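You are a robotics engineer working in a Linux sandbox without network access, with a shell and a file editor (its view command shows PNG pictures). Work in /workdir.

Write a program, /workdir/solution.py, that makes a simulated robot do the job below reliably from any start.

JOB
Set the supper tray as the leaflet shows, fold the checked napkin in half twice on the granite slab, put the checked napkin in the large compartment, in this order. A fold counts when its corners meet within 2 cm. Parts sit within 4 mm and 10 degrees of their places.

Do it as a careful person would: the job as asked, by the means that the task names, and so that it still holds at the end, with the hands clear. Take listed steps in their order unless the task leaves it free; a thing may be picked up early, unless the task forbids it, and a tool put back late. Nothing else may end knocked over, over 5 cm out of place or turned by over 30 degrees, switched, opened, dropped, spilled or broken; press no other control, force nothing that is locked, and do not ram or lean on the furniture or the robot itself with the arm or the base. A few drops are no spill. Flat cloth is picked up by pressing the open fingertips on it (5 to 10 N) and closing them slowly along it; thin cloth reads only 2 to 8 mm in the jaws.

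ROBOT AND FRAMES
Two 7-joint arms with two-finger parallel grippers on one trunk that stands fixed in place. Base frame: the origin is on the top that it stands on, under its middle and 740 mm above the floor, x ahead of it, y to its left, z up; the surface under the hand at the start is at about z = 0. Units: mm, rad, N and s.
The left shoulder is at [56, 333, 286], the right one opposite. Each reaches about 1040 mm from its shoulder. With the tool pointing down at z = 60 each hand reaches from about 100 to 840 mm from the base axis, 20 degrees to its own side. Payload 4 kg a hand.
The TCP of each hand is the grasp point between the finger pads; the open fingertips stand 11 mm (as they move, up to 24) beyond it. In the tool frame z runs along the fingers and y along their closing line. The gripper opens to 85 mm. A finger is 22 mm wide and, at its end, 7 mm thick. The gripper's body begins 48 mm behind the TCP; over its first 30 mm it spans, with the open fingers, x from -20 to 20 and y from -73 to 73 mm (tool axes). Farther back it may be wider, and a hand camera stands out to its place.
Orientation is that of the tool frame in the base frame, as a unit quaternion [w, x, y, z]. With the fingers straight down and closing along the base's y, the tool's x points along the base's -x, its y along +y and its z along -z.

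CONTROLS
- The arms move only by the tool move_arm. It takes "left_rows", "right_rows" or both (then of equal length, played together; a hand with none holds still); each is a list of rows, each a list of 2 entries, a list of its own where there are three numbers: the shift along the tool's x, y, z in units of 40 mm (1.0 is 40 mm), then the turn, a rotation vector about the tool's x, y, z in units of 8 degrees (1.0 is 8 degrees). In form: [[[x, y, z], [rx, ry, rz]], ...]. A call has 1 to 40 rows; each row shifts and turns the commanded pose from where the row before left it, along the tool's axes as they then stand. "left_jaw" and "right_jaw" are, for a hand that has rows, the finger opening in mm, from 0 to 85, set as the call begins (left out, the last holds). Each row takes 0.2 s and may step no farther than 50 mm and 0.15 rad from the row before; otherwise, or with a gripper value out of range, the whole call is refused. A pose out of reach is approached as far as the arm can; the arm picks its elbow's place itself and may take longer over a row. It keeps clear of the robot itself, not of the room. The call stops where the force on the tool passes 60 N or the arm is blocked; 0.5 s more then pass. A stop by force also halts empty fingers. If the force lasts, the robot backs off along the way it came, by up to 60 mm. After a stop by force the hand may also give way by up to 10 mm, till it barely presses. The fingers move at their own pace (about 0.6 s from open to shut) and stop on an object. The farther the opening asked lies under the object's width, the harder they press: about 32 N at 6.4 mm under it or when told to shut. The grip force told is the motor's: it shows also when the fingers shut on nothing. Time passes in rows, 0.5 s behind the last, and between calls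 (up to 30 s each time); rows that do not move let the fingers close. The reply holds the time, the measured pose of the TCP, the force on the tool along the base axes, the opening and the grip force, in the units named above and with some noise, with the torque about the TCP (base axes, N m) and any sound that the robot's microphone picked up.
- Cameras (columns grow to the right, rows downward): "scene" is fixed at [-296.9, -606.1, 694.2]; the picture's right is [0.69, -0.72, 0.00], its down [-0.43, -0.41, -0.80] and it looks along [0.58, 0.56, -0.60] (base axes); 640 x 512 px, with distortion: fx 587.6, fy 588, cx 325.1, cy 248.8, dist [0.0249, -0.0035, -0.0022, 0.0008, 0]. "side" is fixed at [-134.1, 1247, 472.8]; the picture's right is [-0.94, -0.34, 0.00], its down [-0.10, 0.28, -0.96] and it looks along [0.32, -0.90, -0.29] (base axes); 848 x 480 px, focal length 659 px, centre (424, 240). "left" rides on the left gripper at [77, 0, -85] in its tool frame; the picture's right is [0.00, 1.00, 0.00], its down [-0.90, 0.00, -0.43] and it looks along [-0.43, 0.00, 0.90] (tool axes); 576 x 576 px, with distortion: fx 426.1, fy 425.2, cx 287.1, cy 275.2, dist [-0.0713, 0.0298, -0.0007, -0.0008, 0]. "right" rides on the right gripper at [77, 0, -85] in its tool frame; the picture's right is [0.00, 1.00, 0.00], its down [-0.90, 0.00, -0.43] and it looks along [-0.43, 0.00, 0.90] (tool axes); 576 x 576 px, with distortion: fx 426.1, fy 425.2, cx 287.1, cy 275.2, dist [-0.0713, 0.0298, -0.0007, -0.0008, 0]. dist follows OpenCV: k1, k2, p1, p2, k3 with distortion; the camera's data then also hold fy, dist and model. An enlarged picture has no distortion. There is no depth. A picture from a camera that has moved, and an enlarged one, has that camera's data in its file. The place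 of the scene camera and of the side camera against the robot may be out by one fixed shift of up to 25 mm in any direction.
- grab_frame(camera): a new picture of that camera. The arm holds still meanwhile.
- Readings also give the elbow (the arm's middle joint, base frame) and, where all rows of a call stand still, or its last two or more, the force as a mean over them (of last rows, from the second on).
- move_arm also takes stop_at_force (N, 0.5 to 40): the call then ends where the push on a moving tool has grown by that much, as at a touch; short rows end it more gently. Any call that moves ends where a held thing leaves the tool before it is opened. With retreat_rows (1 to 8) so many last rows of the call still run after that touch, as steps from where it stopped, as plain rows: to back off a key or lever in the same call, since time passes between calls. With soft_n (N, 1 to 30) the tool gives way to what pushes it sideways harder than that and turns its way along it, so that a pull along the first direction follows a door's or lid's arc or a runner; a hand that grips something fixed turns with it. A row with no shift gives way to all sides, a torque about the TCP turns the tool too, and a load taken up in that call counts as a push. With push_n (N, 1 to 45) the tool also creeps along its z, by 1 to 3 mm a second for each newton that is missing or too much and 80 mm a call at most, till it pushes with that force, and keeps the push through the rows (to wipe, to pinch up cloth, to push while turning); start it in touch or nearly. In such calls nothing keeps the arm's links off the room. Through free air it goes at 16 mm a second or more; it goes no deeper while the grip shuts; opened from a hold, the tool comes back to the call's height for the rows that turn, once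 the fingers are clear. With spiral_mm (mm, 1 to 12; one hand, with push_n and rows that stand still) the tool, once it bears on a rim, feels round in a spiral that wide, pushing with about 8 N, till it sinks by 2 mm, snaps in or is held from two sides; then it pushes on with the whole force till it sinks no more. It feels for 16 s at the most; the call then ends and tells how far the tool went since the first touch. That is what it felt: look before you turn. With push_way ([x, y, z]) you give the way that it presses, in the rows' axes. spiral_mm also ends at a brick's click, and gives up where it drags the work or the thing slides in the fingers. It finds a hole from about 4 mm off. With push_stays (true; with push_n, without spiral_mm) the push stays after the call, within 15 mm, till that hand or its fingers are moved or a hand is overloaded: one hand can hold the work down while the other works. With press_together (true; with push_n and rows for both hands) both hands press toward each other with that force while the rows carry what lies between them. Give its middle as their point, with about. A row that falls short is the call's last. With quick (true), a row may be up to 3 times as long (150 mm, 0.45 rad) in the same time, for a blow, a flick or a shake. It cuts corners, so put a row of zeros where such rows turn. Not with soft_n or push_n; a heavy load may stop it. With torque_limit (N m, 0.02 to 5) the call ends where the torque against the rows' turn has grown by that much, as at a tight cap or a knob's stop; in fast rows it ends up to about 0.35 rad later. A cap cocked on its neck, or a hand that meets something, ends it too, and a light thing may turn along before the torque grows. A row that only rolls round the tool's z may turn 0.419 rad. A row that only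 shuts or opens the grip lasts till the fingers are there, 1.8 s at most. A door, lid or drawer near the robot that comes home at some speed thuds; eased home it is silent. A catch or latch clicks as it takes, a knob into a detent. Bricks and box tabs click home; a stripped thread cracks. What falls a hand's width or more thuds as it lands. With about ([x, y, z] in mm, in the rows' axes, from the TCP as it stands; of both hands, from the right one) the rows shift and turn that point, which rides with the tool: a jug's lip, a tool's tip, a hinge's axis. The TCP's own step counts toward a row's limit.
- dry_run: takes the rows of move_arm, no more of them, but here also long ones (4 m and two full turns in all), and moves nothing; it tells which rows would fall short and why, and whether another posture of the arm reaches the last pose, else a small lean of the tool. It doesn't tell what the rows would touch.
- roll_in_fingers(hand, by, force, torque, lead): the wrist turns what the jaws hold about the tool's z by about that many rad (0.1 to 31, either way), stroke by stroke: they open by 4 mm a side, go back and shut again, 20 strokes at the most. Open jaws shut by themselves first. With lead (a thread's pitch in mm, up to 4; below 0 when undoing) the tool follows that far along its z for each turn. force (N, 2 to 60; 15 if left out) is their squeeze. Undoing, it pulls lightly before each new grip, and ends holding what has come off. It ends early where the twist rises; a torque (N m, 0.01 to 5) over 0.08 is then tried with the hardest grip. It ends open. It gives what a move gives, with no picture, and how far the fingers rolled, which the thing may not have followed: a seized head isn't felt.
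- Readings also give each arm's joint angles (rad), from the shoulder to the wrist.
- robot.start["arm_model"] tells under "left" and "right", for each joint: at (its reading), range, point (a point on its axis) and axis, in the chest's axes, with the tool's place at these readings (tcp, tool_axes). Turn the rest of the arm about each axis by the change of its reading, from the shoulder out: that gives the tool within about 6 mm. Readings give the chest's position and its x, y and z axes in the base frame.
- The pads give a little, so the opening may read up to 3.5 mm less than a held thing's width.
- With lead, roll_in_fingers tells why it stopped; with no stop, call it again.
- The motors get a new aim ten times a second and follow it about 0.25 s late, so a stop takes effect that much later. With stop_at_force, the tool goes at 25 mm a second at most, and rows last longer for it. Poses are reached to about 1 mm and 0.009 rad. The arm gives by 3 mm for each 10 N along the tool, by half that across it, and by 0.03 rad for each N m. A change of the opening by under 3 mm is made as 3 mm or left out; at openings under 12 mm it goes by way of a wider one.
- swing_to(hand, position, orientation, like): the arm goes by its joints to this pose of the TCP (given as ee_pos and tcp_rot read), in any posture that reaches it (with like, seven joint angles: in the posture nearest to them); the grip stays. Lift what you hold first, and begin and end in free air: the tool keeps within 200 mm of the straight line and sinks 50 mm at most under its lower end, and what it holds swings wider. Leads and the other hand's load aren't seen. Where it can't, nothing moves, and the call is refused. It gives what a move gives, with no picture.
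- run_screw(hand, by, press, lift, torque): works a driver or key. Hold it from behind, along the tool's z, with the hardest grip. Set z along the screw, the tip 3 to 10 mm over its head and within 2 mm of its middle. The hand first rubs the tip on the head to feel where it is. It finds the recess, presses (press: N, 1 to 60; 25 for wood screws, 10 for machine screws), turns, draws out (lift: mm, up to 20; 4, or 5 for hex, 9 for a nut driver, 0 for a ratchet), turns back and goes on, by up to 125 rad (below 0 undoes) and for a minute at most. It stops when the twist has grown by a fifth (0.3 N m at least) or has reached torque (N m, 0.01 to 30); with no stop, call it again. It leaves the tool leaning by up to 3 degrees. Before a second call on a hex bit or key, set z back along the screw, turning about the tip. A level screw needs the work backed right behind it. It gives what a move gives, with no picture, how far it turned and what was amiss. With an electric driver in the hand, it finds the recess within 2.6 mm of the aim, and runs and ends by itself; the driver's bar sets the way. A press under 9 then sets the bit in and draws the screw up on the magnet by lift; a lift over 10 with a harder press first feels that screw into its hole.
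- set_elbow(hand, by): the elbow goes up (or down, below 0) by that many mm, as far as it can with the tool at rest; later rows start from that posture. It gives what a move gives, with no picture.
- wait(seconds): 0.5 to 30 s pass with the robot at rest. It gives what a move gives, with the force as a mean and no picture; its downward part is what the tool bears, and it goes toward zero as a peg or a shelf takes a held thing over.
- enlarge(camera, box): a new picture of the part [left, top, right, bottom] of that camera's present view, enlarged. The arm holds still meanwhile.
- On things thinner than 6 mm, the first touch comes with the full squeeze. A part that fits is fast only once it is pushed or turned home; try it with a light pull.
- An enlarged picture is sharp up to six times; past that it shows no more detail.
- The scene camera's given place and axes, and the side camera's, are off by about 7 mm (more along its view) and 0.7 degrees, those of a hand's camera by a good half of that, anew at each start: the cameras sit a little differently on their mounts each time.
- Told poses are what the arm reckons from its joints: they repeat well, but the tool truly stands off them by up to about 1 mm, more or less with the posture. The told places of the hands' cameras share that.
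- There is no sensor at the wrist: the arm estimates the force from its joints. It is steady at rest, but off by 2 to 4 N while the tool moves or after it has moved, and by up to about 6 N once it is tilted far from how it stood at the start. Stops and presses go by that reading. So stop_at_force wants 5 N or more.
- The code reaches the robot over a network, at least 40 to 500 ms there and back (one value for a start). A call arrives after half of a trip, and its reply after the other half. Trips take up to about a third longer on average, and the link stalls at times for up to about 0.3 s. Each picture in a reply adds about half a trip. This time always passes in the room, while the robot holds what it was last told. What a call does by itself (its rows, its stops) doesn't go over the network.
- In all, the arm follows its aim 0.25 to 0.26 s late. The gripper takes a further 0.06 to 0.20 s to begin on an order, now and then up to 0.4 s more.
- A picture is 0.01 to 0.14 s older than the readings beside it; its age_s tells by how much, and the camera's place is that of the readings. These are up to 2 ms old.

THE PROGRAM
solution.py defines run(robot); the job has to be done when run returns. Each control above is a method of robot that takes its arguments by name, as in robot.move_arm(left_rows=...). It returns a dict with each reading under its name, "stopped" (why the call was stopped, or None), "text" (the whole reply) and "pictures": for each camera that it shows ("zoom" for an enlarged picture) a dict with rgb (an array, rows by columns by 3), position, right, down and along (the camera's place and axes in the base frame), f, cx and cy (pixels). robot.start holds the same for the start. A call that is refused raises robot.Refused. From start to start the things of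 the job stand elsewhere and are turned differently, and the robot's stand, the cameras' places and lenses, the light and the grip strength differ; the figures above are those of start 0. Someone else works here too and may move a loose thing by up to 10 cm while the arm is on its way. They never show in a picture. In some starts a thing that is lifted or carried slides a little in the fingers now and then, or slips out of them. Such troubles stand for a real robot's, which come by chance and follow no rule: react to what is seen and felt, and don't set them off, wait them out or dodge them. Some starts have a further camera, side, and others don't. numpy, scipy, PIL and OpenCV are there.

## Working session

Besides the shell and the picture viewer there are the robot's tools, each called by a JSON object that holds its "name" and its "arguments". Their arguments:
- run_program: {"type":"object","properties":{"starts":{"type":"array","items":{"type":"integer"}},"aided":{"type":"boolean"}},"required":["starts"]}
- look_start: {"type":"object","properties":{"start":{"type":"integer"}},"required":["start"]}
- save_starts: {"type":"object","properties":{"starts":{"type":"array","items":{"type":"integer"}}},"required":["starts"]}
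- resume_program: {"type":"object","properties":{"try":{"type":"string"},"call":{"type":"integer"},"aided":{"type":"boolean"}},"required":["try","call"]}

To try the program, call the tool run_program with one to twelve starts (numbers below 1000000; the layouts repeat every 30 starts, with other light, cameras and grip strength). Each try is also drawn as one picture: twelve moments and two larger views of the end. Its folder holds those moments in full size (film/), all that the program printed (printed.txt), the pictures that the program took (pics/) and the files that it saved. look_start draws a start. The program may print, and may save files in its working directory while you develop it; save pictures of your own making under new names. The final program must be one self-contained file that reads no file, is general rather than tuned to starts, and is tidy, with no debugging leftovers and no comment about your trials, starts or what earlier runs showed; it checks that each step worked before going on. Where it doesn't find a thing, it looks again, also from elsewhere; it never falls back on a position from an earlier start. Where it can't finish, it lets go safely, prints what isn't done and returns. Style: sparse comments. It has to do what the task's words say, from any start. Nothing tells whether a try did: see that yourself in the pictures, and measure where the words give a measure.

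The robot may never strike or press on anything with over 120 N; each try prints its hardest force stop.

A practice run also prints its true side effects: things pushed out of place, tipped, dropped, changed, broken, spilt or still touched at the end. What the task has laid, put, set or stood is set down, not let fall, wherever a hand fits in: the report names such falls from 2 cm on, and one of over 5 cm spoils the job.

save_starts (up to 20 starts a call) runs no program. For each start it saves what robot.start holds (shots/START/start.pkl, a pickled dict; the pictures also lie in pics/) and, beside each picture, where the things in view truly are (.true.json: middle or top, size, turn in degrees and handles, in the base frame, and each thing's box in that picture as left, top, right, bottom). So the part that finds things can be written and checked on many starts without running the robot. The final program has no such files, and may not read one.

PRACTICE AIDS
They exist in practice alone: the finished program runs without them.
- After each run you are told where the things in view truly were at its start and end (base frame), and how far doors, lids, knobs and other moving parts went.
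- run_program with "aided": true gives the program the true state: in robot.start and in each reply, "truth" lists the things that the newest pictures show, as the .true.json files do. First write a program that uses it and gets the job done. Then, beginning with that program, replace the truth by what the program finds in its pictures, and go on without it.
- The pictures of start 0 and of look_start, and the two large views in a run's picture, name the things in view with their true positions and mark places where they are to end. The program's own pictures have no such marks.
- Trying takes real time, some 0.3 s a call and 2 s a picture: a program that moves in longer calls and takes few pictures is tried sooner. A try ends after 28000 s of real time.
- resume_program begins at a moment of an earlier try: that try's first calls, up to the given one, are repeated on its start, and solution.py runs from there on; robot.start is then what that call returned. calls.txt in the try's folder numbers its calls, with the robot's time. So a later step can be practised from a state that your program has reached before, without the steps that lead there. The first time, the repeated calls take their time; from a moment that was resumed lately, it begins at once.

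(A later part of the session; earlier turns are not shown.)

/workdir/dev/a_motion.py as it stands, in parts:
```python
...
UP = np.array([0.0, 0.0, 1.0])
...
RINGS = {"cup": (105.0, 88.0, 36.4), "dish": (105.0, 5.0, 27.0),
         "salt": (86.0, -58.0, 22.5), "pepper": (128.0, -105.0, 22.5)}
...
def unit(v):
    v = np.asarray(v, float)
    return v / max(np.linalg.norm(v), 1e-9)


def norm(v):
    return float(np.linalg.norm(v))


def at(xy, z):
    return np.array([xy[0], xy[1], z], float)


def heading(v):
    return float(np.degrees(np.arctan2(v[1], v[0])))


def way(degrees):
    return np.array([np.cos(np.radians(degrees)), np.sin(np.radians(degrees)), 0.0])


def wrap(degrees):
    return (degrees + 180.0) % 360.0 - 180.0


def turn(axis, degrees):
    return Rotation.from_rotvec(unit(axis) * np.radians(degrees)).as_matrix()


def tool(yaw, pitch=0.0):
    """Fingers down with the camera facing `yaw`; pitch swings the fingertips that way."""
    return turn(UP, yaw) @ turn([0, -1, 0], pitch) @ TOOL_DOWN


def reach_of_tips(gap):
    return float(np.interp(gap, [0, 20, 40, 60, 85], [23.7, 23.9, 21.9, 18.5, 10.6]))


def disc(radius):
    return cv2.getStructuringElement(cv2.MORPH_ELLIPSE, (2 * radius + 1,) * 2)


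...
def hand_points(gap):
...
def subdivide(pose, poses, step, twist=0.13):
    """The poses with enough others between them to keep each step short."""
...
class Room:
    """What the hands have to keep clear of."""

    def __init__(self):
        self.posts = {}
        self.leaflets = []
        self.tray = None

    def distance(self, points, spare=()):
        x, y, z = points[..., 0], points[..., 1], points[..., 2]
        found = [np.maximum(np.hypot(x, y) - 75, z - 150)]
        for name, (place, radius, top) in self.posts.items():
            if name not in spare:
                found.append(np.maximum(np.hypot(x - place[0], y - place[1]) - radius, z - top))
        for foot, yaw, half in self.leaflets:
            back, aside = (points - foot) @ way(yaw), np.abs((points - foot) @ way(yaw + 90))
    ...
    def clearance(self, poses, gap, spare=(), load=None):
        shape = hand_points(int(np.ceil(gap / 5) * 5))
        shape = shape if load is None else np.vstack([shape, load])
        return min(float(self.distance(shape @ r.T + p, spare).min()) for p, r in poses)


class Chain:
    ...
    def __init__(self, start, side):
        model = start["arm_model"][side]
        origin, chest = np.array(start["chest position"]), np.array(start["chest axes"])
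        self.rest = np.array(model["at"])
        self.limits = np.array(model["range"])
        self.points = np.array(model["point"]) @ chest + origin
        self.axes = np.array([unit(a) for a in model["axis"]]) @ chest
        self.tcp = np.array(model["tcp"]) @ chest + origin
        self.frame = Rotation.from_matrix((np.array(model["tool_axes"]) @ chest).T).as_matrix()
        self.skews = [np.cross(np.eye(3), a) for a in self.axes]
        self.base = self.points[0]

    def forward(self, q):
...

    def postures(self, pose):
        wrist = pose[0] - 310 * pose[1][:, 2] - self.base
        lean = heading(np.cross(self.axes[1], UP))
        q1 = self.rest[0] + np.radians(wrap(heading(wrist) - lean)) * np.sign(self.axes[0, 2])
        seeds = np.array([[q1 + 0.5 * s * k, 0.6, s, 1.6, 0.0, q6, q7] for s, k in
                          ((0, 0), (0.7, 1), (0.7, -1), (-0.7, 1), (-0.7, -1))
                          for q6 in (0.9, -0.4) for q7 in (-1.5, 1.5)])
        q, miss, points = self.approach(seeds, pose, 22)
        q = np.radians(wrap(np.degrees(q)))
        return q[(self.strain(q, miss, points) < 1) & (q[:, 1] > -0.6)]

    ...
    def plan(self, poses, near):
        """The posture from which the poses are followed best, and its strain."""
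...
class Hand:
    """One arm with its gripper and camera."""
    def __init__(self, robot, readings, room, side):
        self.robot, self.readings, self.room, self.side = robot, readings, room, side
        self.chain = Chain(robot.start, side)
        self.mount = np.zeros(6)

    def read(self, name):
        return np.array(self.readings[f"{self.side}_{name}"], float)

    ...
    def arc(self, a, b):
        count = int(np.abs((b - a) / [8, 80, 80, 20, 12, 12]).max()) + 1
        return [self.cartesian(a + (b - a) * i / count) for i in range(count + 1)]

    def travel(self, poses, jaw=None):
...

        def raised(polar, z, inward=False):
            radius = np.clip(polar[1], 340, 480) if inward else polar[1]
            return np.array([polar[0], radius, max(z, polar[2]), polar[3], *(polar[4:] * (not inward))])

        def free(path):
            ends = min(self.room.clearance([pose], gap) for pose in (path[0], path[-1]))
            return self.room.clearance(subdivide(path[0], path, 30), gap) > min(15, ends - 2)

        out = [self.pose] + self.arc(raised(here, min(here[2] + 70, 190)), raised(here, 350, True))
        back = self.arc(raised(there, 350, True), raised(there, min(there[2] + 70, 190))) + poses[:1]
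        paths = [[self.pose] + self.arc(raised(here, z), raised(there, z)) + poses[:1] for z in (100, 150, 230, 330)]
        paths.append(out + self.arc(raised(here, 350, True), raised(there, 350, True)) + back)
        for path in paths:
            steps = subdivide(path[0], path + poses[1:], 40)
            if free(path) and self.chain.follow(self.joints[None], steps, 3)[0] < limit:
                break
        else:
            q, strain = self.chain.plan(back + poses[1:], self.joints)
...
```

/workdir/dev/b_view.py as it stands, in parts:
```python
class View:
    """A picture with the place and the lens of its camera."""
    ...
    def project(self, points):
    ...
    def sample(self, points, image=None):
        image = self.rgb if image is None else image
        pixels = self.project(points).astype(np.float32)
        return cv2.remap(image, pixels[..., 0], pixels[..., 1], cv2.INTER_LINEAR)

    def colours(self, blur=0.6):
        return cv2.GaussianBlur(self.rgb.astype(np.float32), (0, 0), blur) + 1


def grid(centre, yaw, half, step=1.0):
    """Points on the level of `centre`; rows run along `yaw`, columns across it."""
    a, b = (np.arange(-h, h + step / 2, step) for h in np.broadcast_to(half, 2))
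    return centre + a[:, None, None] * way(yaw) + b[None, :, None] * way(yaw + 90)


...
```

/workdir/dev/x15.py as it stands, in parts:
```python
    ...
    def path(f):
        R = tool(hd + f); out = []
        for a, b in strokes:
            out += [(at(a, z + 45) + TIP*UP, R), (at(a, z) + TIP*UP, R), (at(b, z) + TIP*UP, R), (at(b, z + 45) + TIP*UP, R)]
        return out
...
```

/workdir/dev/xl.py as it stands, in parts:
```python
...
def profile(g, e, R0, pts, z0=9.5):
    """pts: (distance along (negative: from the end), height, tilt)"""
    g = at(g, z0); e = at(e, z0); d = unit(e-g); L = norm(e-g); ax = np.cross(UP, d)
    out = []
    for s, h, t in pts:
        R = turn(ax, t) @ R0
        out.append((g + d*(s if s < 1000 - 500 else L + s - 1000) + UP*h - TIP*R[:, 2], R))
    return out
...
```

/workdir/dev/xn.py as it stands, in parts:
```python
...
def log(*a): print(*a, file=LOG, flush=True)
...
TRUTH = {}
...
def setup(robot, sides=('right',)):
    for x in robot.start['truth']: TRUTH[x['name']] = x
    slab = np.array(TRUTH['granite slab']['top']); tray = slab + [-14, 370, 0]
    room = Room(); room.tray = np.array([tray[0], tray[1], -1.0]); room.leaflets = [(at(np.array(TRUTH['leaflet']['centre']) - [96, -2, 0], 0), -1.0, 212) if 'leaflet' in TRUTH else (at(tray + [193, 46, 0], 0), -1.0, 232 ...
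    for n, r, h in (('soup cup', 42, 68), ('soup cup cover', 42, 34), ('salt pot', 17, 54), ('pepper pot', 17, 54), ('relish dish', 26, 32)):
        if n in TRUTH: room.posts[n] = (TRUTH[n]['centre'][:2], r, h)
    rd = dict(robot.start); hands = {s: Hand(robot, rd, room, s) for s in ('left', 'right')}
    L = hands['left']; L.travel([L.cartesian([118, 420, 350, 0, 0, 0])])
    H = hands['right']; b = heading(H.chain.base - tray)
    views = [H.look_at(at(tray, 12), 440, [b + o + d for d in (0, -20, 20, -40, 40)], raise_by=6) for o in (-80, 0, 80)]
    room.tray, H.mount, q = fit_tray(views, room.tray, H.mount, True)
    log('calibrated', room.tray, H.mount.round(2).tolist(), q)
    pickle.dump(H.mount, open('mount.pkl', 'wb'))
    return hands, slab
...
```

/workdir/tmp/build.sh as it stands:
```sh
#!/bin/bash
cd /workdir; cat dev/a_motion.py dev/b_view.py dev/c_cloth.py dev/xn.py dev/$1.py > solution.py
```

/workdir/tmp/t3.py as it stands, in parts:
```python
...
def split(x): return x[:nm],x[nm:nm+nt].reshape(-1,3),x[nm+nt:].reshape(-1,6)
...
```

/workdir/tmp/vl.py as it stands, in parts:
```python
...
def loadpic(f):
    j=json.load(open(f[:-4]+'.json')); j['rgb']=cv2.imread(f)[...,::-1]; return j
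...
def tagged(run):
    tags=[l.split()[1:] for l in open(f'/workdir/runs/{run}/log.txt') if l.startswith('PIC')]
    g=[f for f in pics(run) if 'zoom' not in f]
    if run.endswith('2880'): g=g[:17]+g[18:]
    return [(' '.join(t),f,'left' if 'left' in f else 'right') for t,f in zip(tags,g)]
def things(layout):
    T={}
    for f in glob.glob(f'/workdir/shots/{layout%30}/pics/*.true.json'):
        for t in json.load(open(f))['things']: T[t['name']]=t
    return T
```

View /workdir/tmp/m1.png

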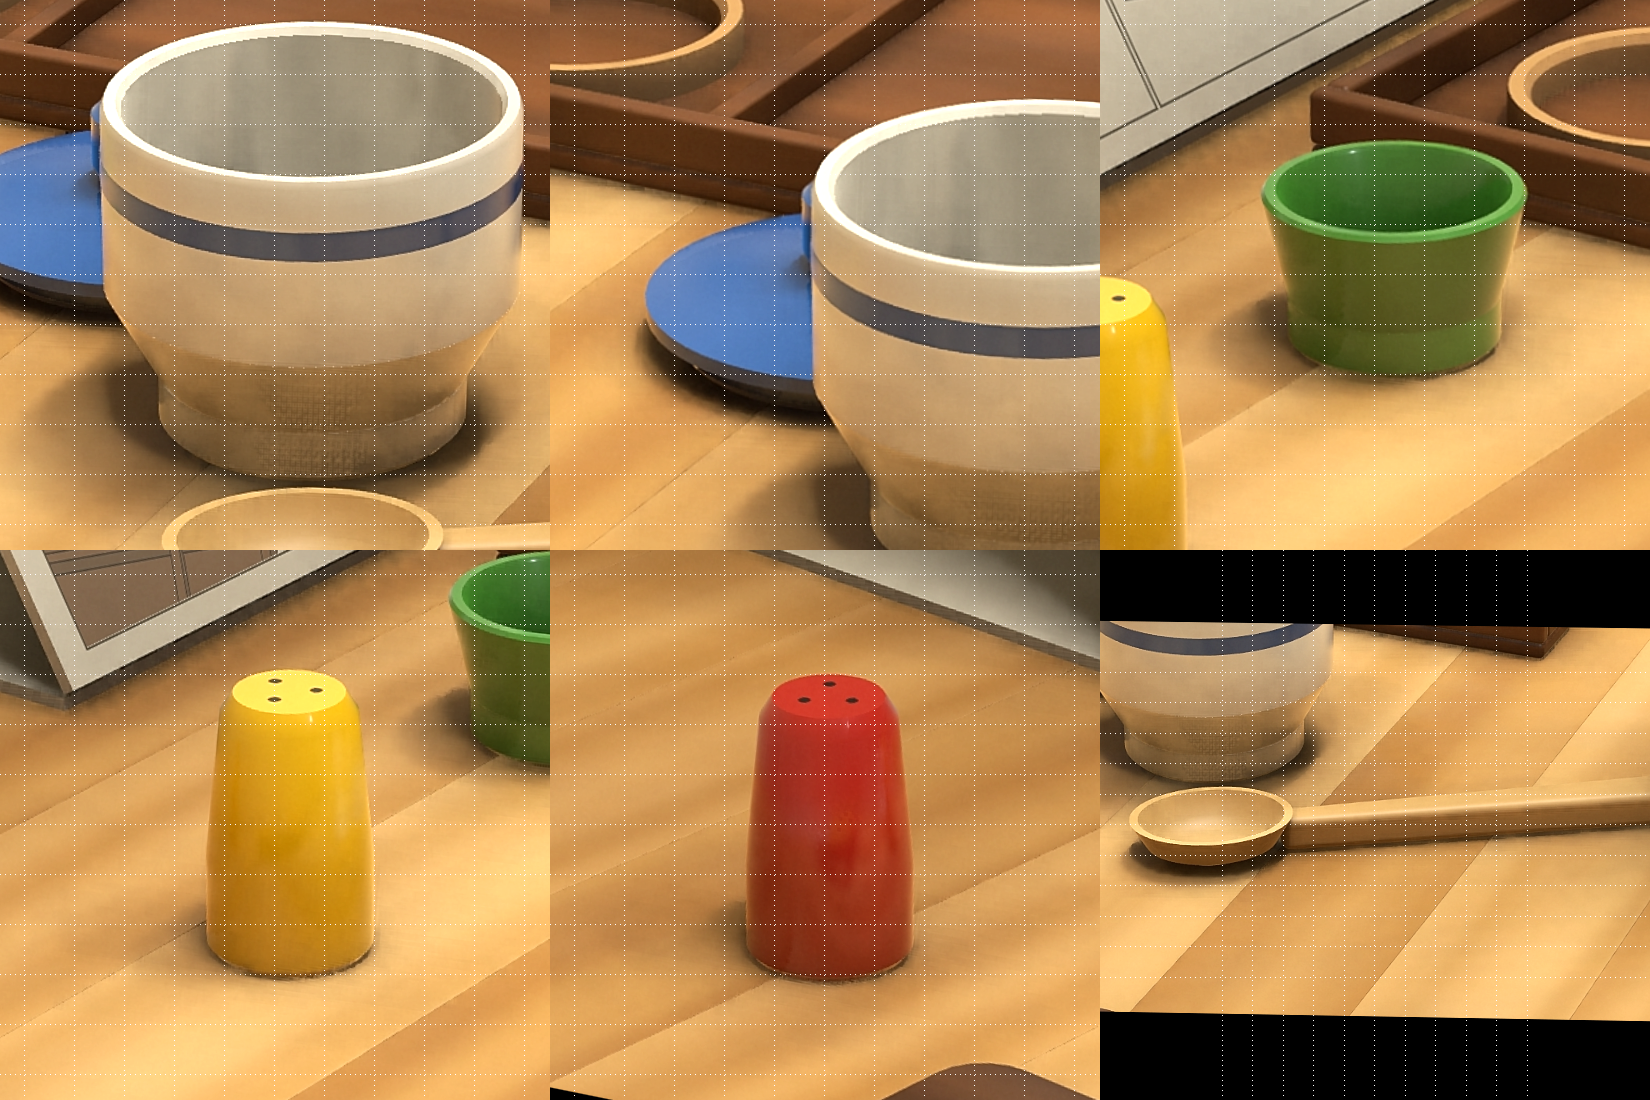

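```bash
cd /workdir; cat > tmp/t9.py <<'E'
exec(open('/workdir/tmp/vl.py').read())
PROF={'soup cup':[(41,68),(41,58)],'soup cup cover':[(42,10)],'relish dish':[(21.3,0),(26,32)],'salt pot':[(16.6,0),(16.6,19),(13.8,49),(11.3,54)],'pepper pot':[(16.6,0),(16.6,19),(13.8,49),(11.3,54)],'empanada':[(15,30)]}
S={n:[] for n in PROF}; S['table']=[]
files=[(f,l) for l in range(40) for f in glob.glob(f'shots/{l}/pics/000_[lr]*t.png')]
for r in (2880,2911,2943,2977): files+=[(f,r) for t,f,s in tagged(f'016_start{r}')[3:]]
for f,l in files:
    V=View(loadpic(f),None,85); T=things(l); rgb=V.colours(1.0); a=np.log(rgb[...,0]/rgb[...,1]); b=np.log(rgb[...,1]/rgb[...,2])
    wood=(a>0.2)&(a<0.55)&(b>0.35)&(b<1.1)&(V.free>0)&(rgb[...,1]>50)
    if wood.mean()>0.25: S['table'].append([*np.percentile(a[wood],[5,50,95]),*np.percentile(b[wood],[5,50,95]),*np.percentile(rgb[...,1][wood],[5,50,95])])
    for n,P in PROF.items():
        if n not in T: continue
        pts=np.array([at(T[n]['centre'],z)+r*way(t) for r,z in P for t in range(0,360,15)]); m=np.zeros((576,576),np.uint8)
        cv2.fillConvexPoly(m,cv2.convexHull(V.project(pts).astype(np.int32)),1); m0=m.sum(); m=cv2.erode(m,disc(7))&V.free
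        if m.sum()>150 and m.sum()>0.25*m0: S[n].append([*np.percentile(a[m>0],[10,50,90]),*np.percentile(b[m>0],[10,50,90]),*np.percentile(rgb[...,1][m>0],[10,50,90])])
np.set_printoptions(precision=2,suppress=True)
for n,v in S.items(): v=np.array(v); print(n,len(v)); print(np.percentile(v,[3,50,97],axis=0))
E
python3 tmp/t9.py
```

```text
soup cup 36
[[ -0.02   0.02   0.05   0.01   0.08   0.12  85.25  97.06 128.82]
 [  0.07   0.09   0.13   0.14   0.17   0.23 111.4  133.64 171.06]
 [  0.14   0.18   0.26   0.21   0.27   0.36 165.47 183.63 241.36]]
soup cup cover 84
[[ -0.6   -0.46  -0.38  -0.51  -0.46  -0.39  51.04  68.02  82.27]
 [ -0.47  -0.34  -0.05  -0.43  -0.36  -0.12  75.38  94.65 160.14]
 [ -0.32  -0.13   0.06  -0.34  -0.21   0.08 110.4  136.75 242.47]]
relish dish 90
[[ -0.83  -0.64  -0.44   0.19   0.41   0.96  37.88  54.16  73.36]
 [ -0.71  -0.44  -0.17   0.7    0.89   1.32  56.96  73.01  93.62]
 [ -0.44  -0.06   0.18   0.92   1.24   1.72  86.52 124.92 162.61]]
salt pot 78
[[  0.14   0.19   0.27   0.41   0.83   1.26  60.4   80.29  93.61]
 [  0.25   0.31   0.36   1.25   1.57   1.92  96.35 119.47 153.48]
 [  0.38   0.48   0.54   1.59   1.93   2.61 142.87 194.62 213.  ]]
pepper pot 69
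[[  0.43   0.84   1.01   0.11   0.13   0.52  27.16  30.83  37.85]
 [  0.83   1.11   1.22   0.26   0.58   0.7   37.69  45.22  55.12]
 [  1.16   1.32   1.44   0.6    0.77   0.96  60.04  79.01 111.78]]
empanada 10
[[  0.31   0.36   0.41   0.62   0.78   0.88  93.34 112.07 127.87]
 [  0.35   0.39   0.46   0.74   0.86   0.95 112.89 127.73 140.64]
 [  0.38   0.44   0.49   0.83   0.93   1.01 138.85 158.98 175.06]]
table 105
[[  0.21   0.25   0.33   0.36   0.43   0.55  54.32  90.61 118.55]
 [  0.24   0.31   0.42   0.37   0.5    0.63  67.61 118.18 157.1 ]
 [  0.29   0.39   0.49   0.41   0.57   0.77 100.07 162.14 198.48]]
```

```bash
cd /workdir; cat > tmp/t10.py <<'E'
exec(open('/workdir/tmp/vl.py').read())
files=[(f,l) for l in range(40) for f in glob.glob(f'shots/{l}/pics/000_[lr]*t.png')]
for r in (2880,2911,2943,2977): files+=[(f,r) for t,f,s in tagged(f'016_start{r}')[3:] if 'spoon' in t or 'parts' in t]
ims=[]
for f,l in files:
    V=View(loadpic(f),None,85); T=things(l); c=np.array(T['beech soup spoon']['centre']); c[2]=11
    g=grid(c,T['beech soup spoon']['yaw']+90,(110,55),0.75)
    if V.sample(g,V.free).mean()>0.93: ims.append(np.ascontiguousarray(V.sample(g)[::-1,:,::-1]))
print(len(ims)); ims=ims[-33:]; ims+=[np.zeros_like(ims[0])]*(-len(ims)%11)
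cv2.imwrite('tmp/m1.png',np.vstack([np.hstack(ims[i:i+11]) for i in range(0,len(ims),11)]))
E
python3 tmp/t10.py
```

```text
12
```

View /workdir/tmp/m1.png

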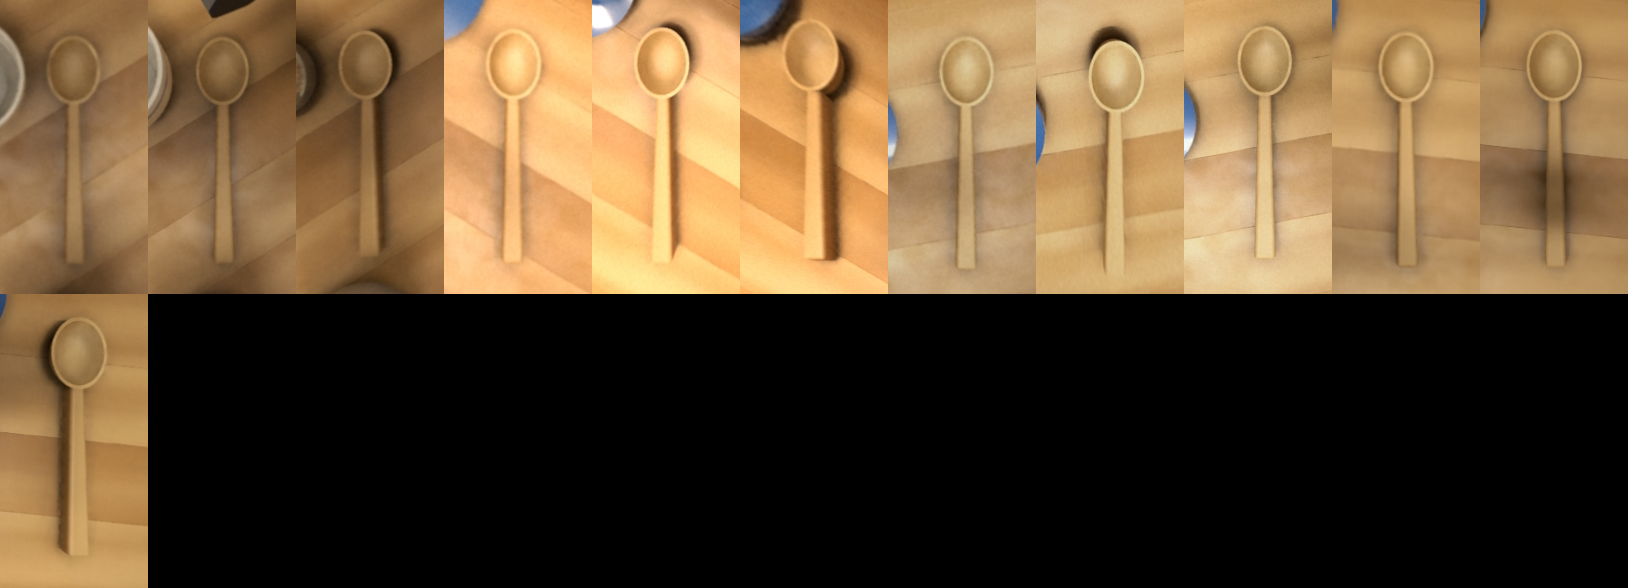

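```bash
cd /workdir; cat tmp/mock.py; cat tmp/mk2.sh; python3 -c "
import pickle,numpy as np;s=pickle.load(open('shots/0/start.pkl','rb'));m=s['arm_model']['left'];print(m['range']);print(np.round(m['point']).tolist());print(s.keys())"; cat tmp/s4.sh
```

```text
import pickle,sys,os,importlib.util,numpy as np,json,cv2,time
from scipy.spatial.transform import Rotation
spec=importlib.util.spec_from_file_location('solution','/workdir/solution.py')
os.makedirs('/workdir/tmp/mk_start%s'%sys.argv[1],exist_ok=True); os.chdir('/workdir/tmp/mk_start%s'%sys.argv[1]); open('log.txt','w').close()
S=importlib.util.module_from_spec(spec); spec.loader.exec_module(S)
class Robot:
    class Refused(Exception): pass
    def __init__(s,n):
        s.start=pickle.load(open('/workdir/shots/%d/start.pkl'%(n%30),'rb')); s.r=dict(s.start); s.ch={h:S.Chain(s.start,h) for h in('left','right')}; s.n=0
        s.t0=[t for c in ('right','left','scene') for t in json.load(open('/workdir/shots/%d/pics/000_%s.true.json'%(n%30,c)))['things']]
        s.c=np.array([t for t in s.t0 if t['name']=='checked napkin'][0]['own_corners']); s.start['truth']=s.truth(); s.rows=0
    def truth(s):
        out=[dict(t) for t in s.t0]
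        for t in out:
            if t['name']=='checked napkin': t['own_corners']=s.c.tolist()
        return out
    def out(s,text=""):
        s.c[:,2]=30 if os.environ.get("UP") else s.c[:,2]
        s.r.update(text=text,stopped=None,truth=s.truth()); return dict(s.r)
    def put(s,h,p,R,q):
        x,y,z,w=Rotation.from_matrix(R).as_quat(); s.r[h+'_ee_pos']=p.round(1).tolist(); s.r[h+'_tcp_rot']=[w,x,y,z]; s.r[h+'_joint angles']=q.tolist()
    def move_arm(s,**k):
        for h in('left','right'):
            if h+'_rows' not in k: continue
            p=np.array(s.r[h+'_ee_pos'])
            if h+'_jaw' in k:
                if s.r[h+'_finger_gap']>5 and k[h+'_jaw']<5: s.g=p
                if s.r[h+'_finger_gap']<5 and k[h+'_jaw']>5 and p[2]<80:
                    d=(p-s.g)[:2]; ax=int(abs(d[1])>abs(d[0])); sg=np.sign(d[ax]); c=s.c.copy()
                    if s.n<2:
                        for i in range(4):
                            if (c[i,ax]-c[:,ax].mean())*sg<0:
                                j=min((j for j in range(4) if (c[j,ax]-c[:,ax].mean())*sg>0),key=lambda j:abs(c[j,1-ax]-c[i,1-ax])); s.c[i]=c[j]
                        s.c[:,ax]-=20*sg
                    s.n+=1
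                s.r[h+'_finger_gap']=max(k[h+'_jaw'],4.0)
            w,x,y,z=s.r[h+'_tcp_rot']; R=Rotation.from_quat([x,y,z,w]).as_matrix(); q=np.array([s.r[h+'_joint angles']])
            assert 1<=len(k[h+'_rows'])<=40
            for d,r in k[h+'_rows']:
                assert np.linalg.norm(d)*40<=50 and np.linalg.norm(r)*8<=8.6; s.rows+=1
                p=p+R@np.array(d)*40; R=R@Rotation.from_rotvec(np.radians(8*np.array(r))).as_matrix(); q,_,_=s.ch[h].approach(q,(p,R),3)
            s.put(h,p,R,q[0])
        return s.out()
    def swing_to(s,hand,position,orientation,like):
        w,x,y,z=orientation; s.put(hand,np.array(position),Rotation.from_quat([x,y,z,w]).as_matrix(),np.array(like)); return s.out()
    def grab_frame(s,camera): return {'pictures':{camera:s.start['pictures'].get(camera)},'truth':s.truth(),'text':''}
    def enlarge(s,camera,box): return {'pictures':{'zoom':s.start['pictures'].get(camera)},'truth':s.truth(),'text':''}
R=Robot(int(sys.argv[1]))
def fake(view,near,half=270):
    c=R.c.copy(); lo,hi=c.min(0),c.max(0); mid=np.array([t for t in R.t0 if t['name']=='granite slab'][0]['top'])
    for ax in (0,1):
        if hi[ax]-lo[ax]<100:
            if lo[ax]>mid[ax]: lo[ax]=hi[ax]-157
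            else: hi[ax]=lo[ax]+157
    ce=(lo+hi)/2; sz=(hi-lo)/2
    O=S.Outline(ce,0,[np.array([ce+sz[k%2]*S.way(90*k)+t*S.way(90*k+90) for t in np.arange(-sz[1-k%2]+12,sz[1-k%2]-12,3)]) for k in range(4)]); O.whole=True; return O
S.see_napkin=fake; S.fit_tray=lambda v,p,m,c,**k:(p,m,1.0)
t=time.time(); S.run(R); print('cpu %.1f rows %d'%(time.time()-t,R.rows),end=' ')
#!/bin/bash
cd /workdir; for s in "$@"; do echo -n "$s "; UP=1 python3 tmp/mock.py $s 2>&1 | tail -3 | tr '\n' ' '; grep -E "^LOC (shut|unre|sec|kept|c-end|c-shut)" tmp/mk_start$s/log.txt | sed -E "s/\[\[.*\]\] top.* sp [0-9]+//; s/LOC //; s/\{'gap': [0-9.]+//; s/'off.*//" | tr '\n' ';'; echo; done
[[-3.05433, 3.05433], [-2.19911, 2.19911], [-3.05433, 3.05433], [0.03491, 2.53073], [-3.05433, 3.05433], [-2.04204, 2.04204], [-3.05433, 3.05433]]
[[60.0, 330.0, -128.0], [56.0, 333.0, 0.0], [107.0, 407.0, 190.0], [160.0, 471.0, 384.0], [343.0, 372.0, 367.0], [437.0, 324.0, 357.0], [437.0, 323.0, 190.0]]
dict_keys(['stopped', 'text', 'time', 'left_ee_pos', 'left_tcp_rot', 'left_ft_force', 'left_torque', 'left_finger_gap', 'left_grasp_force', 'left_joint angles', 'left_elbow', 'right_ee_pos', 'right_tcp_rot', 'right_ft_force', 'right_torque', 'right_finger_gap', 'right_grasp_force', 'right_joint angles', 'right_elbow', 'chest position', 'chest axes', 'pictures', 'arm_model'])
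#!/bin/bash
# s4.sh RUN regex-of-tags : compact LOC lines
cd /workdir; for d in runs/$1_*; do echo "== ${d##*start} $(grep -m1 '^LOC variant' $d/log.txt | cut -c13-)"; grep -E "^LOC ($2)" $d/log.txt | cut -c5- | sed -E "s/[{}']//g; s/, /,/g; s/: /=/g; s/\],\[/ /g; s/\.0//g"; done
```

```bash
cd /workdir; mkdir -p old; cp dev/a_motion.py old/a_motion_v1.py; python3 - <<'E'
import re
s=open('dev/a_motion.py').read()
s=s.replace('''    def __init__(self):
        self.posts = {}
        self.leaflets = []
        self.tray = None

    def distance(self, points, spare=()):
        x, y, z = points[..., 0], points[..., 1], points[..., 2]
        found = [np.maximum(np.hypot(x, y) - 75, z - 150)]
        for name, (place, radius, top) in self.posts.items():
            if name not in spare:
                found.append(np.maximum(np.hypot(x - place[0], y - place[1]) - radius, z - top))
''','''    def __init__(self):
        self.posts = {"trunk": [((0, 0), 75, 150), ((0, 0), 35, 900)]}
        self.leaflets = []
        self.tray = None

    def distance(self, points, spare=()):
        x, y, z = points[..., 0], points[..., 1], points[..., 2]
        found = [np.maximum(np.hypot(x - place[0], y - place[1]) - radius, z - top)
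                 for name, posts in self.posts.items() if name not in spare for place, radius, top in posts]
''')
s=s.replace('''        self.mount = np.zeros(6)

    def read''','''        self.mount = np.zeros(6)
        room.posts[side] = [(self.chain.base, 55, 360)]

    def read''')
s=s.replace('''        self.base = self.points[0]
''','''        self.base, self.shoulder = self.points[:2]
''')
s=s.replace('''    def postures(self, pose):
        wrist = pose[0] - 310 * pose[1][:, 2] - self.base
''','''    def stretch(self, pose):
        """A quick guess at the strain, from the wrist's distance to the shoulder."""
        span = norm(pose[0] - 310 * pose[1][:, 2] - self.shoulder)
        return max((330 - span) / 85, (span - 620) / 95, 0)

    def postures(self, pose):
        wrist = pose[0] - 310 * pose[1][:, 2] - self.base
''')
s=s.replace('''def reach_of_tips(gap):''','''def compose(a, b):
    return a[0] + a[1] @ b[0], a[1] @ b[1]


def inverse(pose):
    return -pose[1].T @ pose[0], pose[1].T


def raised(pose, by):
    return pose[0] + by * UP, pose[1]


def reach_of_tips(gap):''')
s=s.replace("def raised(polar, z, inward=False)","def over(polar, z, inward=False)")
a,b=s.split("def over(polar"); b=b.replace("raised(here","over(here").replace("raised(there","over(there"); s=a+"def over(polar"+b
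open('dev/a_motion.py','w').write(s)
x=open('dev/xn.py').read()
x=x.replace("room.posts[n] = (TRUTH[n]['centre'][:2], r, h)","room.posts[n] = [(TRUTH[n]['centre'][:2], r, h)]")
open('dev/xn.py','w').write(x)
E
cat > dev/d_parts.py <<'E'


class Part:
    """A round part. Its pose is the middle of its foot and its turn."""

    def __init__(self, name, profile, tips, width, opening, rim=0.0, pitches=(0, 15, 30)):
        self.name, self.profile, self.pitches = name, profile, pitches
        self.tips, self.width, self.opening, self.rim = tips, width, opening, rim
        self.top = profile[-1][1]
        self.shape = np.array([r * way(a) + z * UP for r, z in profile for a in range(0, 360, 10)])
        self.pose = None
        self.period = None

    def posts(self):
        return [(self.pose[0], max(r0, r1), self.pose[0][2] + z)
                for (r0, _), (r1, z) in zip(self.profile, self.profile[1:])]

    def grip_yaws(self):
        return range(0, 360, 15)


class Spoon(Part):
    """The spoon; its x runs toward the bowl."""

    def __init__(self):
        super().__init__("spoon", [(8, 0), (8, 12)], tips=2.0, width=11.5, opening=30, pitches=(0, 15, 30, 40))
        bowl = [[60.5 + 26 * c, 20 * s, z] for c, s, _ in map(way, range(0, 360, 20)) for z in (0, 12)]
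        handle = [[x, y, z] for x in np.linspace(-86.5, 34, 9) for y in (-7, 7) for z in (0, 11)]
        self.shape = np.array(bowl + handle)
        self.period = 360

    def posts(self):
        p, r = self.pose
        return [(p + x * r[:, 0], 26 if x > 50 else 12, p[2] + 13) for x in (60, 20, -5, -30, -55, -78)]

    def grip_yaws(self):
        return heading(self.pose[1][:, 0]) + np.array([0, 180])


def make_parts():
    pot = [(16.6, 0), (16.6, 19), (13.8, 49), (11.3, 54)]
    parts = [Part("cup", [(30.7, 0), (30.7, 9), (41, 27), (41, 68)], 42, 4, 30, rim=39, pitches=(0, 15, 30, 42)),
             Part("cover", [(36, 0), (42, 8), (42, 11), (11, 18), (11, 34)], 20, 21, 44),
             Part("dish", [(21.3, 0), (21.3, 8), (26, 32)], 15, 51, 72),
             Part("salt", pot, 15, 32, 54), Part("pepper", pot, 15, 32, 54), Spoon()]
    return {part.name: part for part in parts}
E
cat > dev/e_setting.py <<'E'


class Move:
    """A way to bring a part to its place: the hand, the part's pose in the tool frame, and its path."""

    LEVELS = np.array([34.0, 50.0, 72.0, 92.0, 122.0])

    def __init__(self, hand, part, hold, goal):
        self.hand, self.part, self.hold, self.goal = hand, part, hold, goal
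        self.path = None

    def tool_at(self, pose):
        return compose(pose, inverse(self.hold))

    def poses(self):
        start = self.tool_at(self.part.pose)
        hover = raised(start, self.part.top - self.part.tips + 28)
        return [hover, start] + [self.tool_at(pose) for pose in self.path + [self.goal]]

    def route(self, spin, bend):
        """The lowest free path that bends aside by so much, with the wrist turning by `spin`."""
        (a, turned), b, base = self.part.pose, self.goal[0], self.hand.chain.base
        count = int((norm(b - a) + abs(bend) + abs(spin)) / 35) + 2
        s = np.linspace(0, 1, count)
        aside = unit(np.cross(UP, b - a))
        feet = a + np.outer(s, b - a) + np.outer(bend * np.sin(np.pi * s) ** 0.7, aside)
        feet[:, 2] = 0
        bearings = np.unwrap([heading(p - base) for p in feet], period=360)
        flat = [(p, turn(UP, yaw) @ turned) for p, yaw in zip(feet, bearings - bearings[0] + s * spin)]
        shape = np.vstack([(hand_points(int(self.part.width)) - self.hold[0]) @ self.hold[1], self.part.shape])
        points = np.array([shape @ r.T + p for p, r in subdivide(flat[0], flat, 18, 0.2)])
        middles = points.mean(axis=1)
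        owner = np.argmin(np.linalg.norm(middles[:, None] - [shape.mean(axis=0) @ r.T + p for p, r in flat], axis=2), 1)
        heights = np.full(count, np.inf)
        for level in self.LEVELS[::-1]:
            room = self.hand.room.distance(points + level * UP, (self.part.name,)).min(axis=1)
            ends = 7 + 7 * np.minimum(1, np.minimum(owner, count - 1 - owner) / 2)
            heights[np.bincount(owner, room < ends, count) == 0] = level
        heights[0], heights[-1] = max(heights[0], a[2] + 22), max(heights[-1], b[2] + 22)
        if np.isinf(heights).any():
            return np.inf, None
        heights = ndimage.maximum_filter1d(heights, 3)
        return heights.mean() + abs(bend) / 10, [raised(pose, z) for pose, z in zip(flat, heights)]


def grips(hand, part):
    """The free ways for a hand to take a part: cost and the part's pose in the tool frame."""
    found = []
    pitches = sorted({sign * p for p in part.pitches for sign in (1, -1)})
    for yaw, pitch, side in product(part.grip_yaws(), pitches, (1, -1) if part.rim else (0,)):
        r = tool(yaw, pitch)
        pad = part.pose[0] + side * part.rim * r[:, 1] + (part.tips - 10 * r[2, 2] + 11 * abs(r[2, 0])) * UP
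        pose = pad - (reach_of_tips(part.width) - 10) * r[:, 2], r
        cost = stance(hand, part, pose, part.opening)
        if cost < np.inf:
            found.append((cost + abs(pitch) / 50, compose(inverse(pose), part.pose)))
    return sorted(found, key=lambda f: f[0])


def stance(hand, part, pose, gap):
    """The cost of having the fingers at a part in this pose."""
    stretch = hand.chain.stretch(pose)
    if stretch >= 1:
        return np.inf
    room = hand.room.clearance([pose, raised(pose, 30)], gap, (part.name, "table", "tray", *part.under))
    return 0.6 * stretch + max(0.0, 1 - room / 22) if room > 3 else np.inf


def plan_move(hands, part, place, yaw):
    """The easiest way to take the part to a place, turned to `yaw` if its turn matters."""
    options = []
    for hand in hands:
        sweep = wrap(heading(place - hand.chain.base) - heading(part.pose[0] - hand.chain.base))
        if part.period:
            need = yaw - heading(part.pose[1][:, 0]) - sweep
            spins = [need % part.period + k * part.period for k in range(-3, 3)]
        else:
            spins = range(-180, 181, 30)
        for cost, hold in grips(hand, part):
            options += [(cost + abs(spin) / 400, False, hand, hold, spin, sweep) for spin in spins if abs(spin) < 250]

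    for _ in range(3000):
        if not options:
            break
        cost, judged, hand, hold, spin, sweep = options.pop(int(np.argmin([o[0] for o in options])))
        move = Move(hand, part, hold, (place, turn(UP, spin + sweep) @ part.pose[1]))
        ends = move.tool_at(part.pose), move.tool_at(move.goal)
        if not judged:
            cost += stance(hand, part, ends[1], part.width + 16)
            if cost < np.inf:
                options.append((cost, True, hand, hold, spin, sweep))
        elif hand.chain.plan(hand.arc(*hand.span(*ends, spin)), hand.joints)[1] < 0.95:
            routes = [move.route(spin, bend) for bend in (0, 60, -60, 130, -130)]
            for _, move.path in sorted((r for r in routes if r[1]), key=lambda r: r[0]):
                if hand.chain.plan(move.poses(), hand.joints)[1] < 0.9:
                    return move
    return None
E
python3 - <<'E'
s=open('/workdir/dev/d_parts.py').read()
s=s.replace('''        self.period = None

''','''        self.period = None
        self.under = ("cup",) if name == "cover" else ()

''',1)
open('/workdir/dev/d_parts.py','w').write(s)
s=open('/workdir/dev/e_setting.py').read()
s=s.replace('''        elif hand.chain.plan(hand.arc(*hand.span(*ends, spin)), hand.joints)[1] < 0.95:
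            routes''','''            continue
        a, b = map(hand.polar, ends)
        b[3] = a[3] + spin
        if hand.chain.plan(hand.arc(a, b), hand.joints)[1] < 0.95:
            routes''')
s=s.replace("np.sin(np.pi * s) ** 0.7","(4 * s * (1 - s)) ** 0.7")
open('/workdir/dev/e_setting.py','w').write(s)
E
cat > tmp/t11.py <<'E'
exec(open('/workdir/tmp/vl.py').read())
NAMES=dict(cup='soup cup',cover='soup cup cover',dish='relish dish',salt='salt pot',pepper='pepper pot',spoon='beech soup spoon')
class R: pass
for l in map(int,sys.argv[1:]):
    r=R(); r.start=pickle.load(open(f'shots/{l}/start.pkl','rb')); T=things(l); room=Room(); tr=np.array(T['granite slab']['top'])+[-14,370,0]; room.tray=np.array([tr[0],tr[1],-1.]); room.leaflets=[(at(np.array(T['leaflet']['centre'])-[96,-2,0],0),-1.,212)]
    hands=[Hand(r,dict(r.start),room,s) for s in('left','right')]; parts=make_parts()
    for n,p in parts.items():
        p.pose=(at(T[NAMES[n]]['centre'],0),turn(UP,T[NAMES[n]]['yaw']+90)); room.posts[n]=p.posts()
        if n in('salt','pepper'): p.period=120
    out=[]
    for n,p in parts.items():
        xy=(-61,-107) if n=='spoon' else RINGS['cup' if n=='cover' else n][:2]; g=at(tr,0)+turn(UP,-1)@at(xy,66 if n=='cover' else 6); t=time.time()
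        m=plan_move(hands,p,g,-1)
        if m is None: out.append(f'{n} NONE {time.time()-t:.0f}s'); p.pose=(g,np.eye(3))
        else:
            R0=m.tool_at(p.pose)[1]; out.append('%s %s p%d h%d/%d %.0fs'%(n,m.hand.side[0],round(np.degrees(np.arcsin(R0[2,0]))),np.mean([q[0][2] for q in m.path]),max(q[0][2] for q in m.path),time.time()-t)); p.pose=m.goal
        room.posts[n]=p.posts()
    print(l,' | '.join(out),flush=True)
E
(python3 tmp/t11.py $(seq 0 14) > tmp/r1.txt 2>&1 &  python3 tmp/t11.py $(seq 15 29) > tmp/r2.txt 2>&1; wait); cat tmp/r1.txt tmp/r2.txt
```

```text
0 cup l p15 h44/50 1s | cover l p0 h57/92 0s | dish l p15 h34/34 0s | salt l p0 h34/34 0s | pepper l p0 h55/92 1s | spoon l p30 h34/34 0s
1 cup l p30 h39/50 1s | cover r p15 h67/92 0s | dish r p15 h34/34 0s | salt r p0 h34/34 1s | pepper r p0 h54/92 0s | spoon r p0 h34/34 0s
2 cup l p15 h34/34 0s | cover l p0 h57/92 0s | dish l p15 h62/122 0s | salt l p0 h34/34 0s | pepper l p0 h69/122 0s | spoon l p30 h34/34 0s
3 cup NONE 418s | cover r p0 h53/92 0s | dish r p15 h34/34 0s | salt r p0 h34/34 1s | pepper r p0 h50/92 1s | spoon r p15 h34/34 0s
4 cup l p0 h34/34 1s | cover r p0 h57/92 0s | dish r p-15 h72/122 1s | salt r p0 h34/34 0s | pepper r p0 h54/72 0s | spoon r p15 h34/34 0s
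5 cup l p0 h34/34 1s | cover r p0 h51/92 0s | dish r p15 h74/122 1s | salt r p0 h34/34 1s | pepper r p0 h49/92 1s | spoon r p15 h34/34 0s
6 cup l p30 h40/50 1s | cover r p15 h51/92 0s | dish r p0 h34/34 0s | salt r p0 h45/72 1s | pepper r p0 h48/92 1s | spoon r p15 h34/34 0s
7 cup r p-30 h34/34 0s | cover l p0 h55/92 0s | dish l p15 h45/72 0s | salt l p0 h34/34 0s | pepper l p0 h50/92 1s | spoon l p0 h34/34 0s
8 cup r p-30 h39/50 0s | cover l p0 h57/92 0s | dish l p15 h34/34 0s | salt l p0 h34/34 0s | pepper l p0 h57/92 0s | spoon l p0 h34/34 0s
9 cup l p30 h38/50 1s | cover r p0 h57/92 0s | dish r p15 h87/122 1s | salt r p0 h57/72 1s | pepper r p0 h52/92 1s | spoon r p15 h34/34 0s
10 cup l p15 h34/34 0s | cover r p-30 h60/92 0s | dish l p15 h34/34 0s | salt l p0 h38/50 0s | pepper l p0 h53/92 0s | spoon l p0 h75/122 0s
11 cup r p-15 h34/34 0s | cover l p15 h57/92 0s | dish l p15 h34/34 0s | salt l p0 h34/34 0s | pepper l p0 h51/92 1s | spoon l p40 h34/34 0s
12 cup l p0 h34/34 1s | cover r p0 h66/92 0s | dish r p15 h34/34 0s | salt r p0 h58/72 1s | pepper r p0 h52/92 1s | spoon r p15 h34/34 0s
13 cup l p15 h34/34 1s | cover l p0 h57/92 0s | dish l p15 h70/122 0s | salt l p0 h34/34 0s | pepper l p0 h47/92 0s | spoon l p0 h34/34 0s
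14 cup r p30 h40/50 1s | cover r p15 h55/92 0s | dish r p15 h38/50 0s | salt r p0 h48/72 1s | pepper r p0 h49/92 0s | spoon r p0 h89/122 0s
15 cup r p-15 h34/34 1s | cover l p0 h57/92 0s | dish l p15 h34/34 0s | salt l p0 h34/34 1s | pepper l p0 h51/92 1s | spoon l p15 h34/34 0s
16 cup l p30 h40/50 1s | cover r p0 h55/92 0s | dish r p15 h34/34 0s | salt r p0 h34/34 1s | pepper r p0 h53/72 1s | spoon r p0 h34/34 0s
17 cup l p15 h34/34 0s | cover l p0 h57/92 0s | dish l p0 h74/122 0s | salt l p0 h48/72 0s | pepper l p0 h49/92 0s | spoon l p0 h34/34 0s
18 cup r p-15 h34/34 1s | cover l p0 h57/92 0s | dish l p15 h34/34 0s | salt l p0 h37/50 1s | pepper l p0 h57/92 0s | spoon l p30 h34/34 0s
19 cup r p0 h34/34 1s | cover l p0 h57/92 0s | dish l p15 h80/122 0s | salt l p0 h34/34 0s | pepper l p0 h53/72 0s | spoon l p30 h34/34 0s
20 cup r p-15 h34/34 0s | cover l p0 h55/92 0s | dish l p15 h34/34 0s | salt l p0 h34/34 0s | pepper l p0 h49/92 1s | spoon l p15 h34/34 0s
21 cup r p0 h34/34 1s | cover l p15 h55/92 0s | dish l p15 h54/92 0s | salt l p0 h34/34 0s | pepper l p0 h62/92 0s | spoon l p15 h34/34 0s
22 cup l p0 h34/34 1s | cover r p0 h51/92 0s | dish r p15 h39/50 1s | salt r p0 h34/34 0s | pepper r p0 h71/122 1s | spoon r p15 h34/34 0s
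23 cup NONE 490s | cover l p0 h53/92 0s | dish r p15 h34/34 0s | salt r p0 h37/50 0s | pepper r p0 h49/92 0s | spoon r p15 h34/34 0s
24 cup r p-30 h34/34 0s | cover l p0 h57/92 0s | dish l p15 h34/34 0s | salt l p0 h55/72 0s | pepper l p0 h48/92 0s | spoon l p15 h34/34 0s
25 cup r p-15 h34/34 1s | cover l p0 h55/92 0s | dish l p15 h56/92 0s | salt l p0 h34/34 0s | pepper l p0 h55/92 0s | spoon l p15 h34/34 0s
26 cup l p0 h34/34 1s | cover r p0 h57/92 0s | dish r p15 h77/122 1s | salt r p0 h34/34 0s | pepper r p0 h49/92 0s | spoon r p15 h34/34 0s
27 cup l p0 h34/34 1s | cover r p0 h53/92 0s | dish r p15 h34/34 0s | salt r p0 h37/50 0s | pepper r p0 h45/92 1s | spoon r p15 h34/34 0s
28 cup r p30 h34/34 1s | cover r p15 h55/92 0s | dish r p0 h65/122 0s | salt r p0 h34/34 0s | pepper r p0 h79/122 1s | spoon r p0 h34/34 0s
29 cup l p0 h34/34 1s | cover r p0 h55/92 0s | dish r p15 h39/50 0s | salt r p0 h34/34 0s | pepper r p0 h51/92 0s | spoon r p15 h34/34 0s
```

```bash
cd /workdir; cat > tmp/t12.py <<'E'
exec(open('/workdir/tmp/vl.py').read())
ims=[]
for f in ['shots/3/pics/000_scene.png','shots/23/pics/000_scene.png','shots/0/pics/000_side.png','shots/23/pics/000_side.png']:
    V=View(loadpic(f)); c=np.array([0,0,90.]); d=unit(at(c-V.position,0)); r=np.cross(d,UP)
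    g=np.linspace(-200,200,400); P=c+g[None,:,None]*r-g[:,None,None]*UP
    im=np.clip(V.sample(P)[...,::-1]*1.5,0,255).astype(np.uint8).copy(); print(f,V.position,heading(r))
    for k in range(0,400,50): im[(k+40),::4]=255; im[::4,k]=255
    ims.append(im)
cv2.imwrite('tmp/m1.png',np.hstack(ims))
E
python3 tmp/t12.py
```

```text
shots/3/pics/000_scene.png [ 43.6 169.1 975. ] 165.54200355046623
shots/23/pics/000_scene.png [  318.1 -1391.    940.2] 12.881152799439905
shots/0/pics/000_side.png [-134.1 1247.   472.8] -173.86210912410337
shots/23/pics/000_side.png [ -338.8 -1060.2   364. ] -17.721922287124695
```

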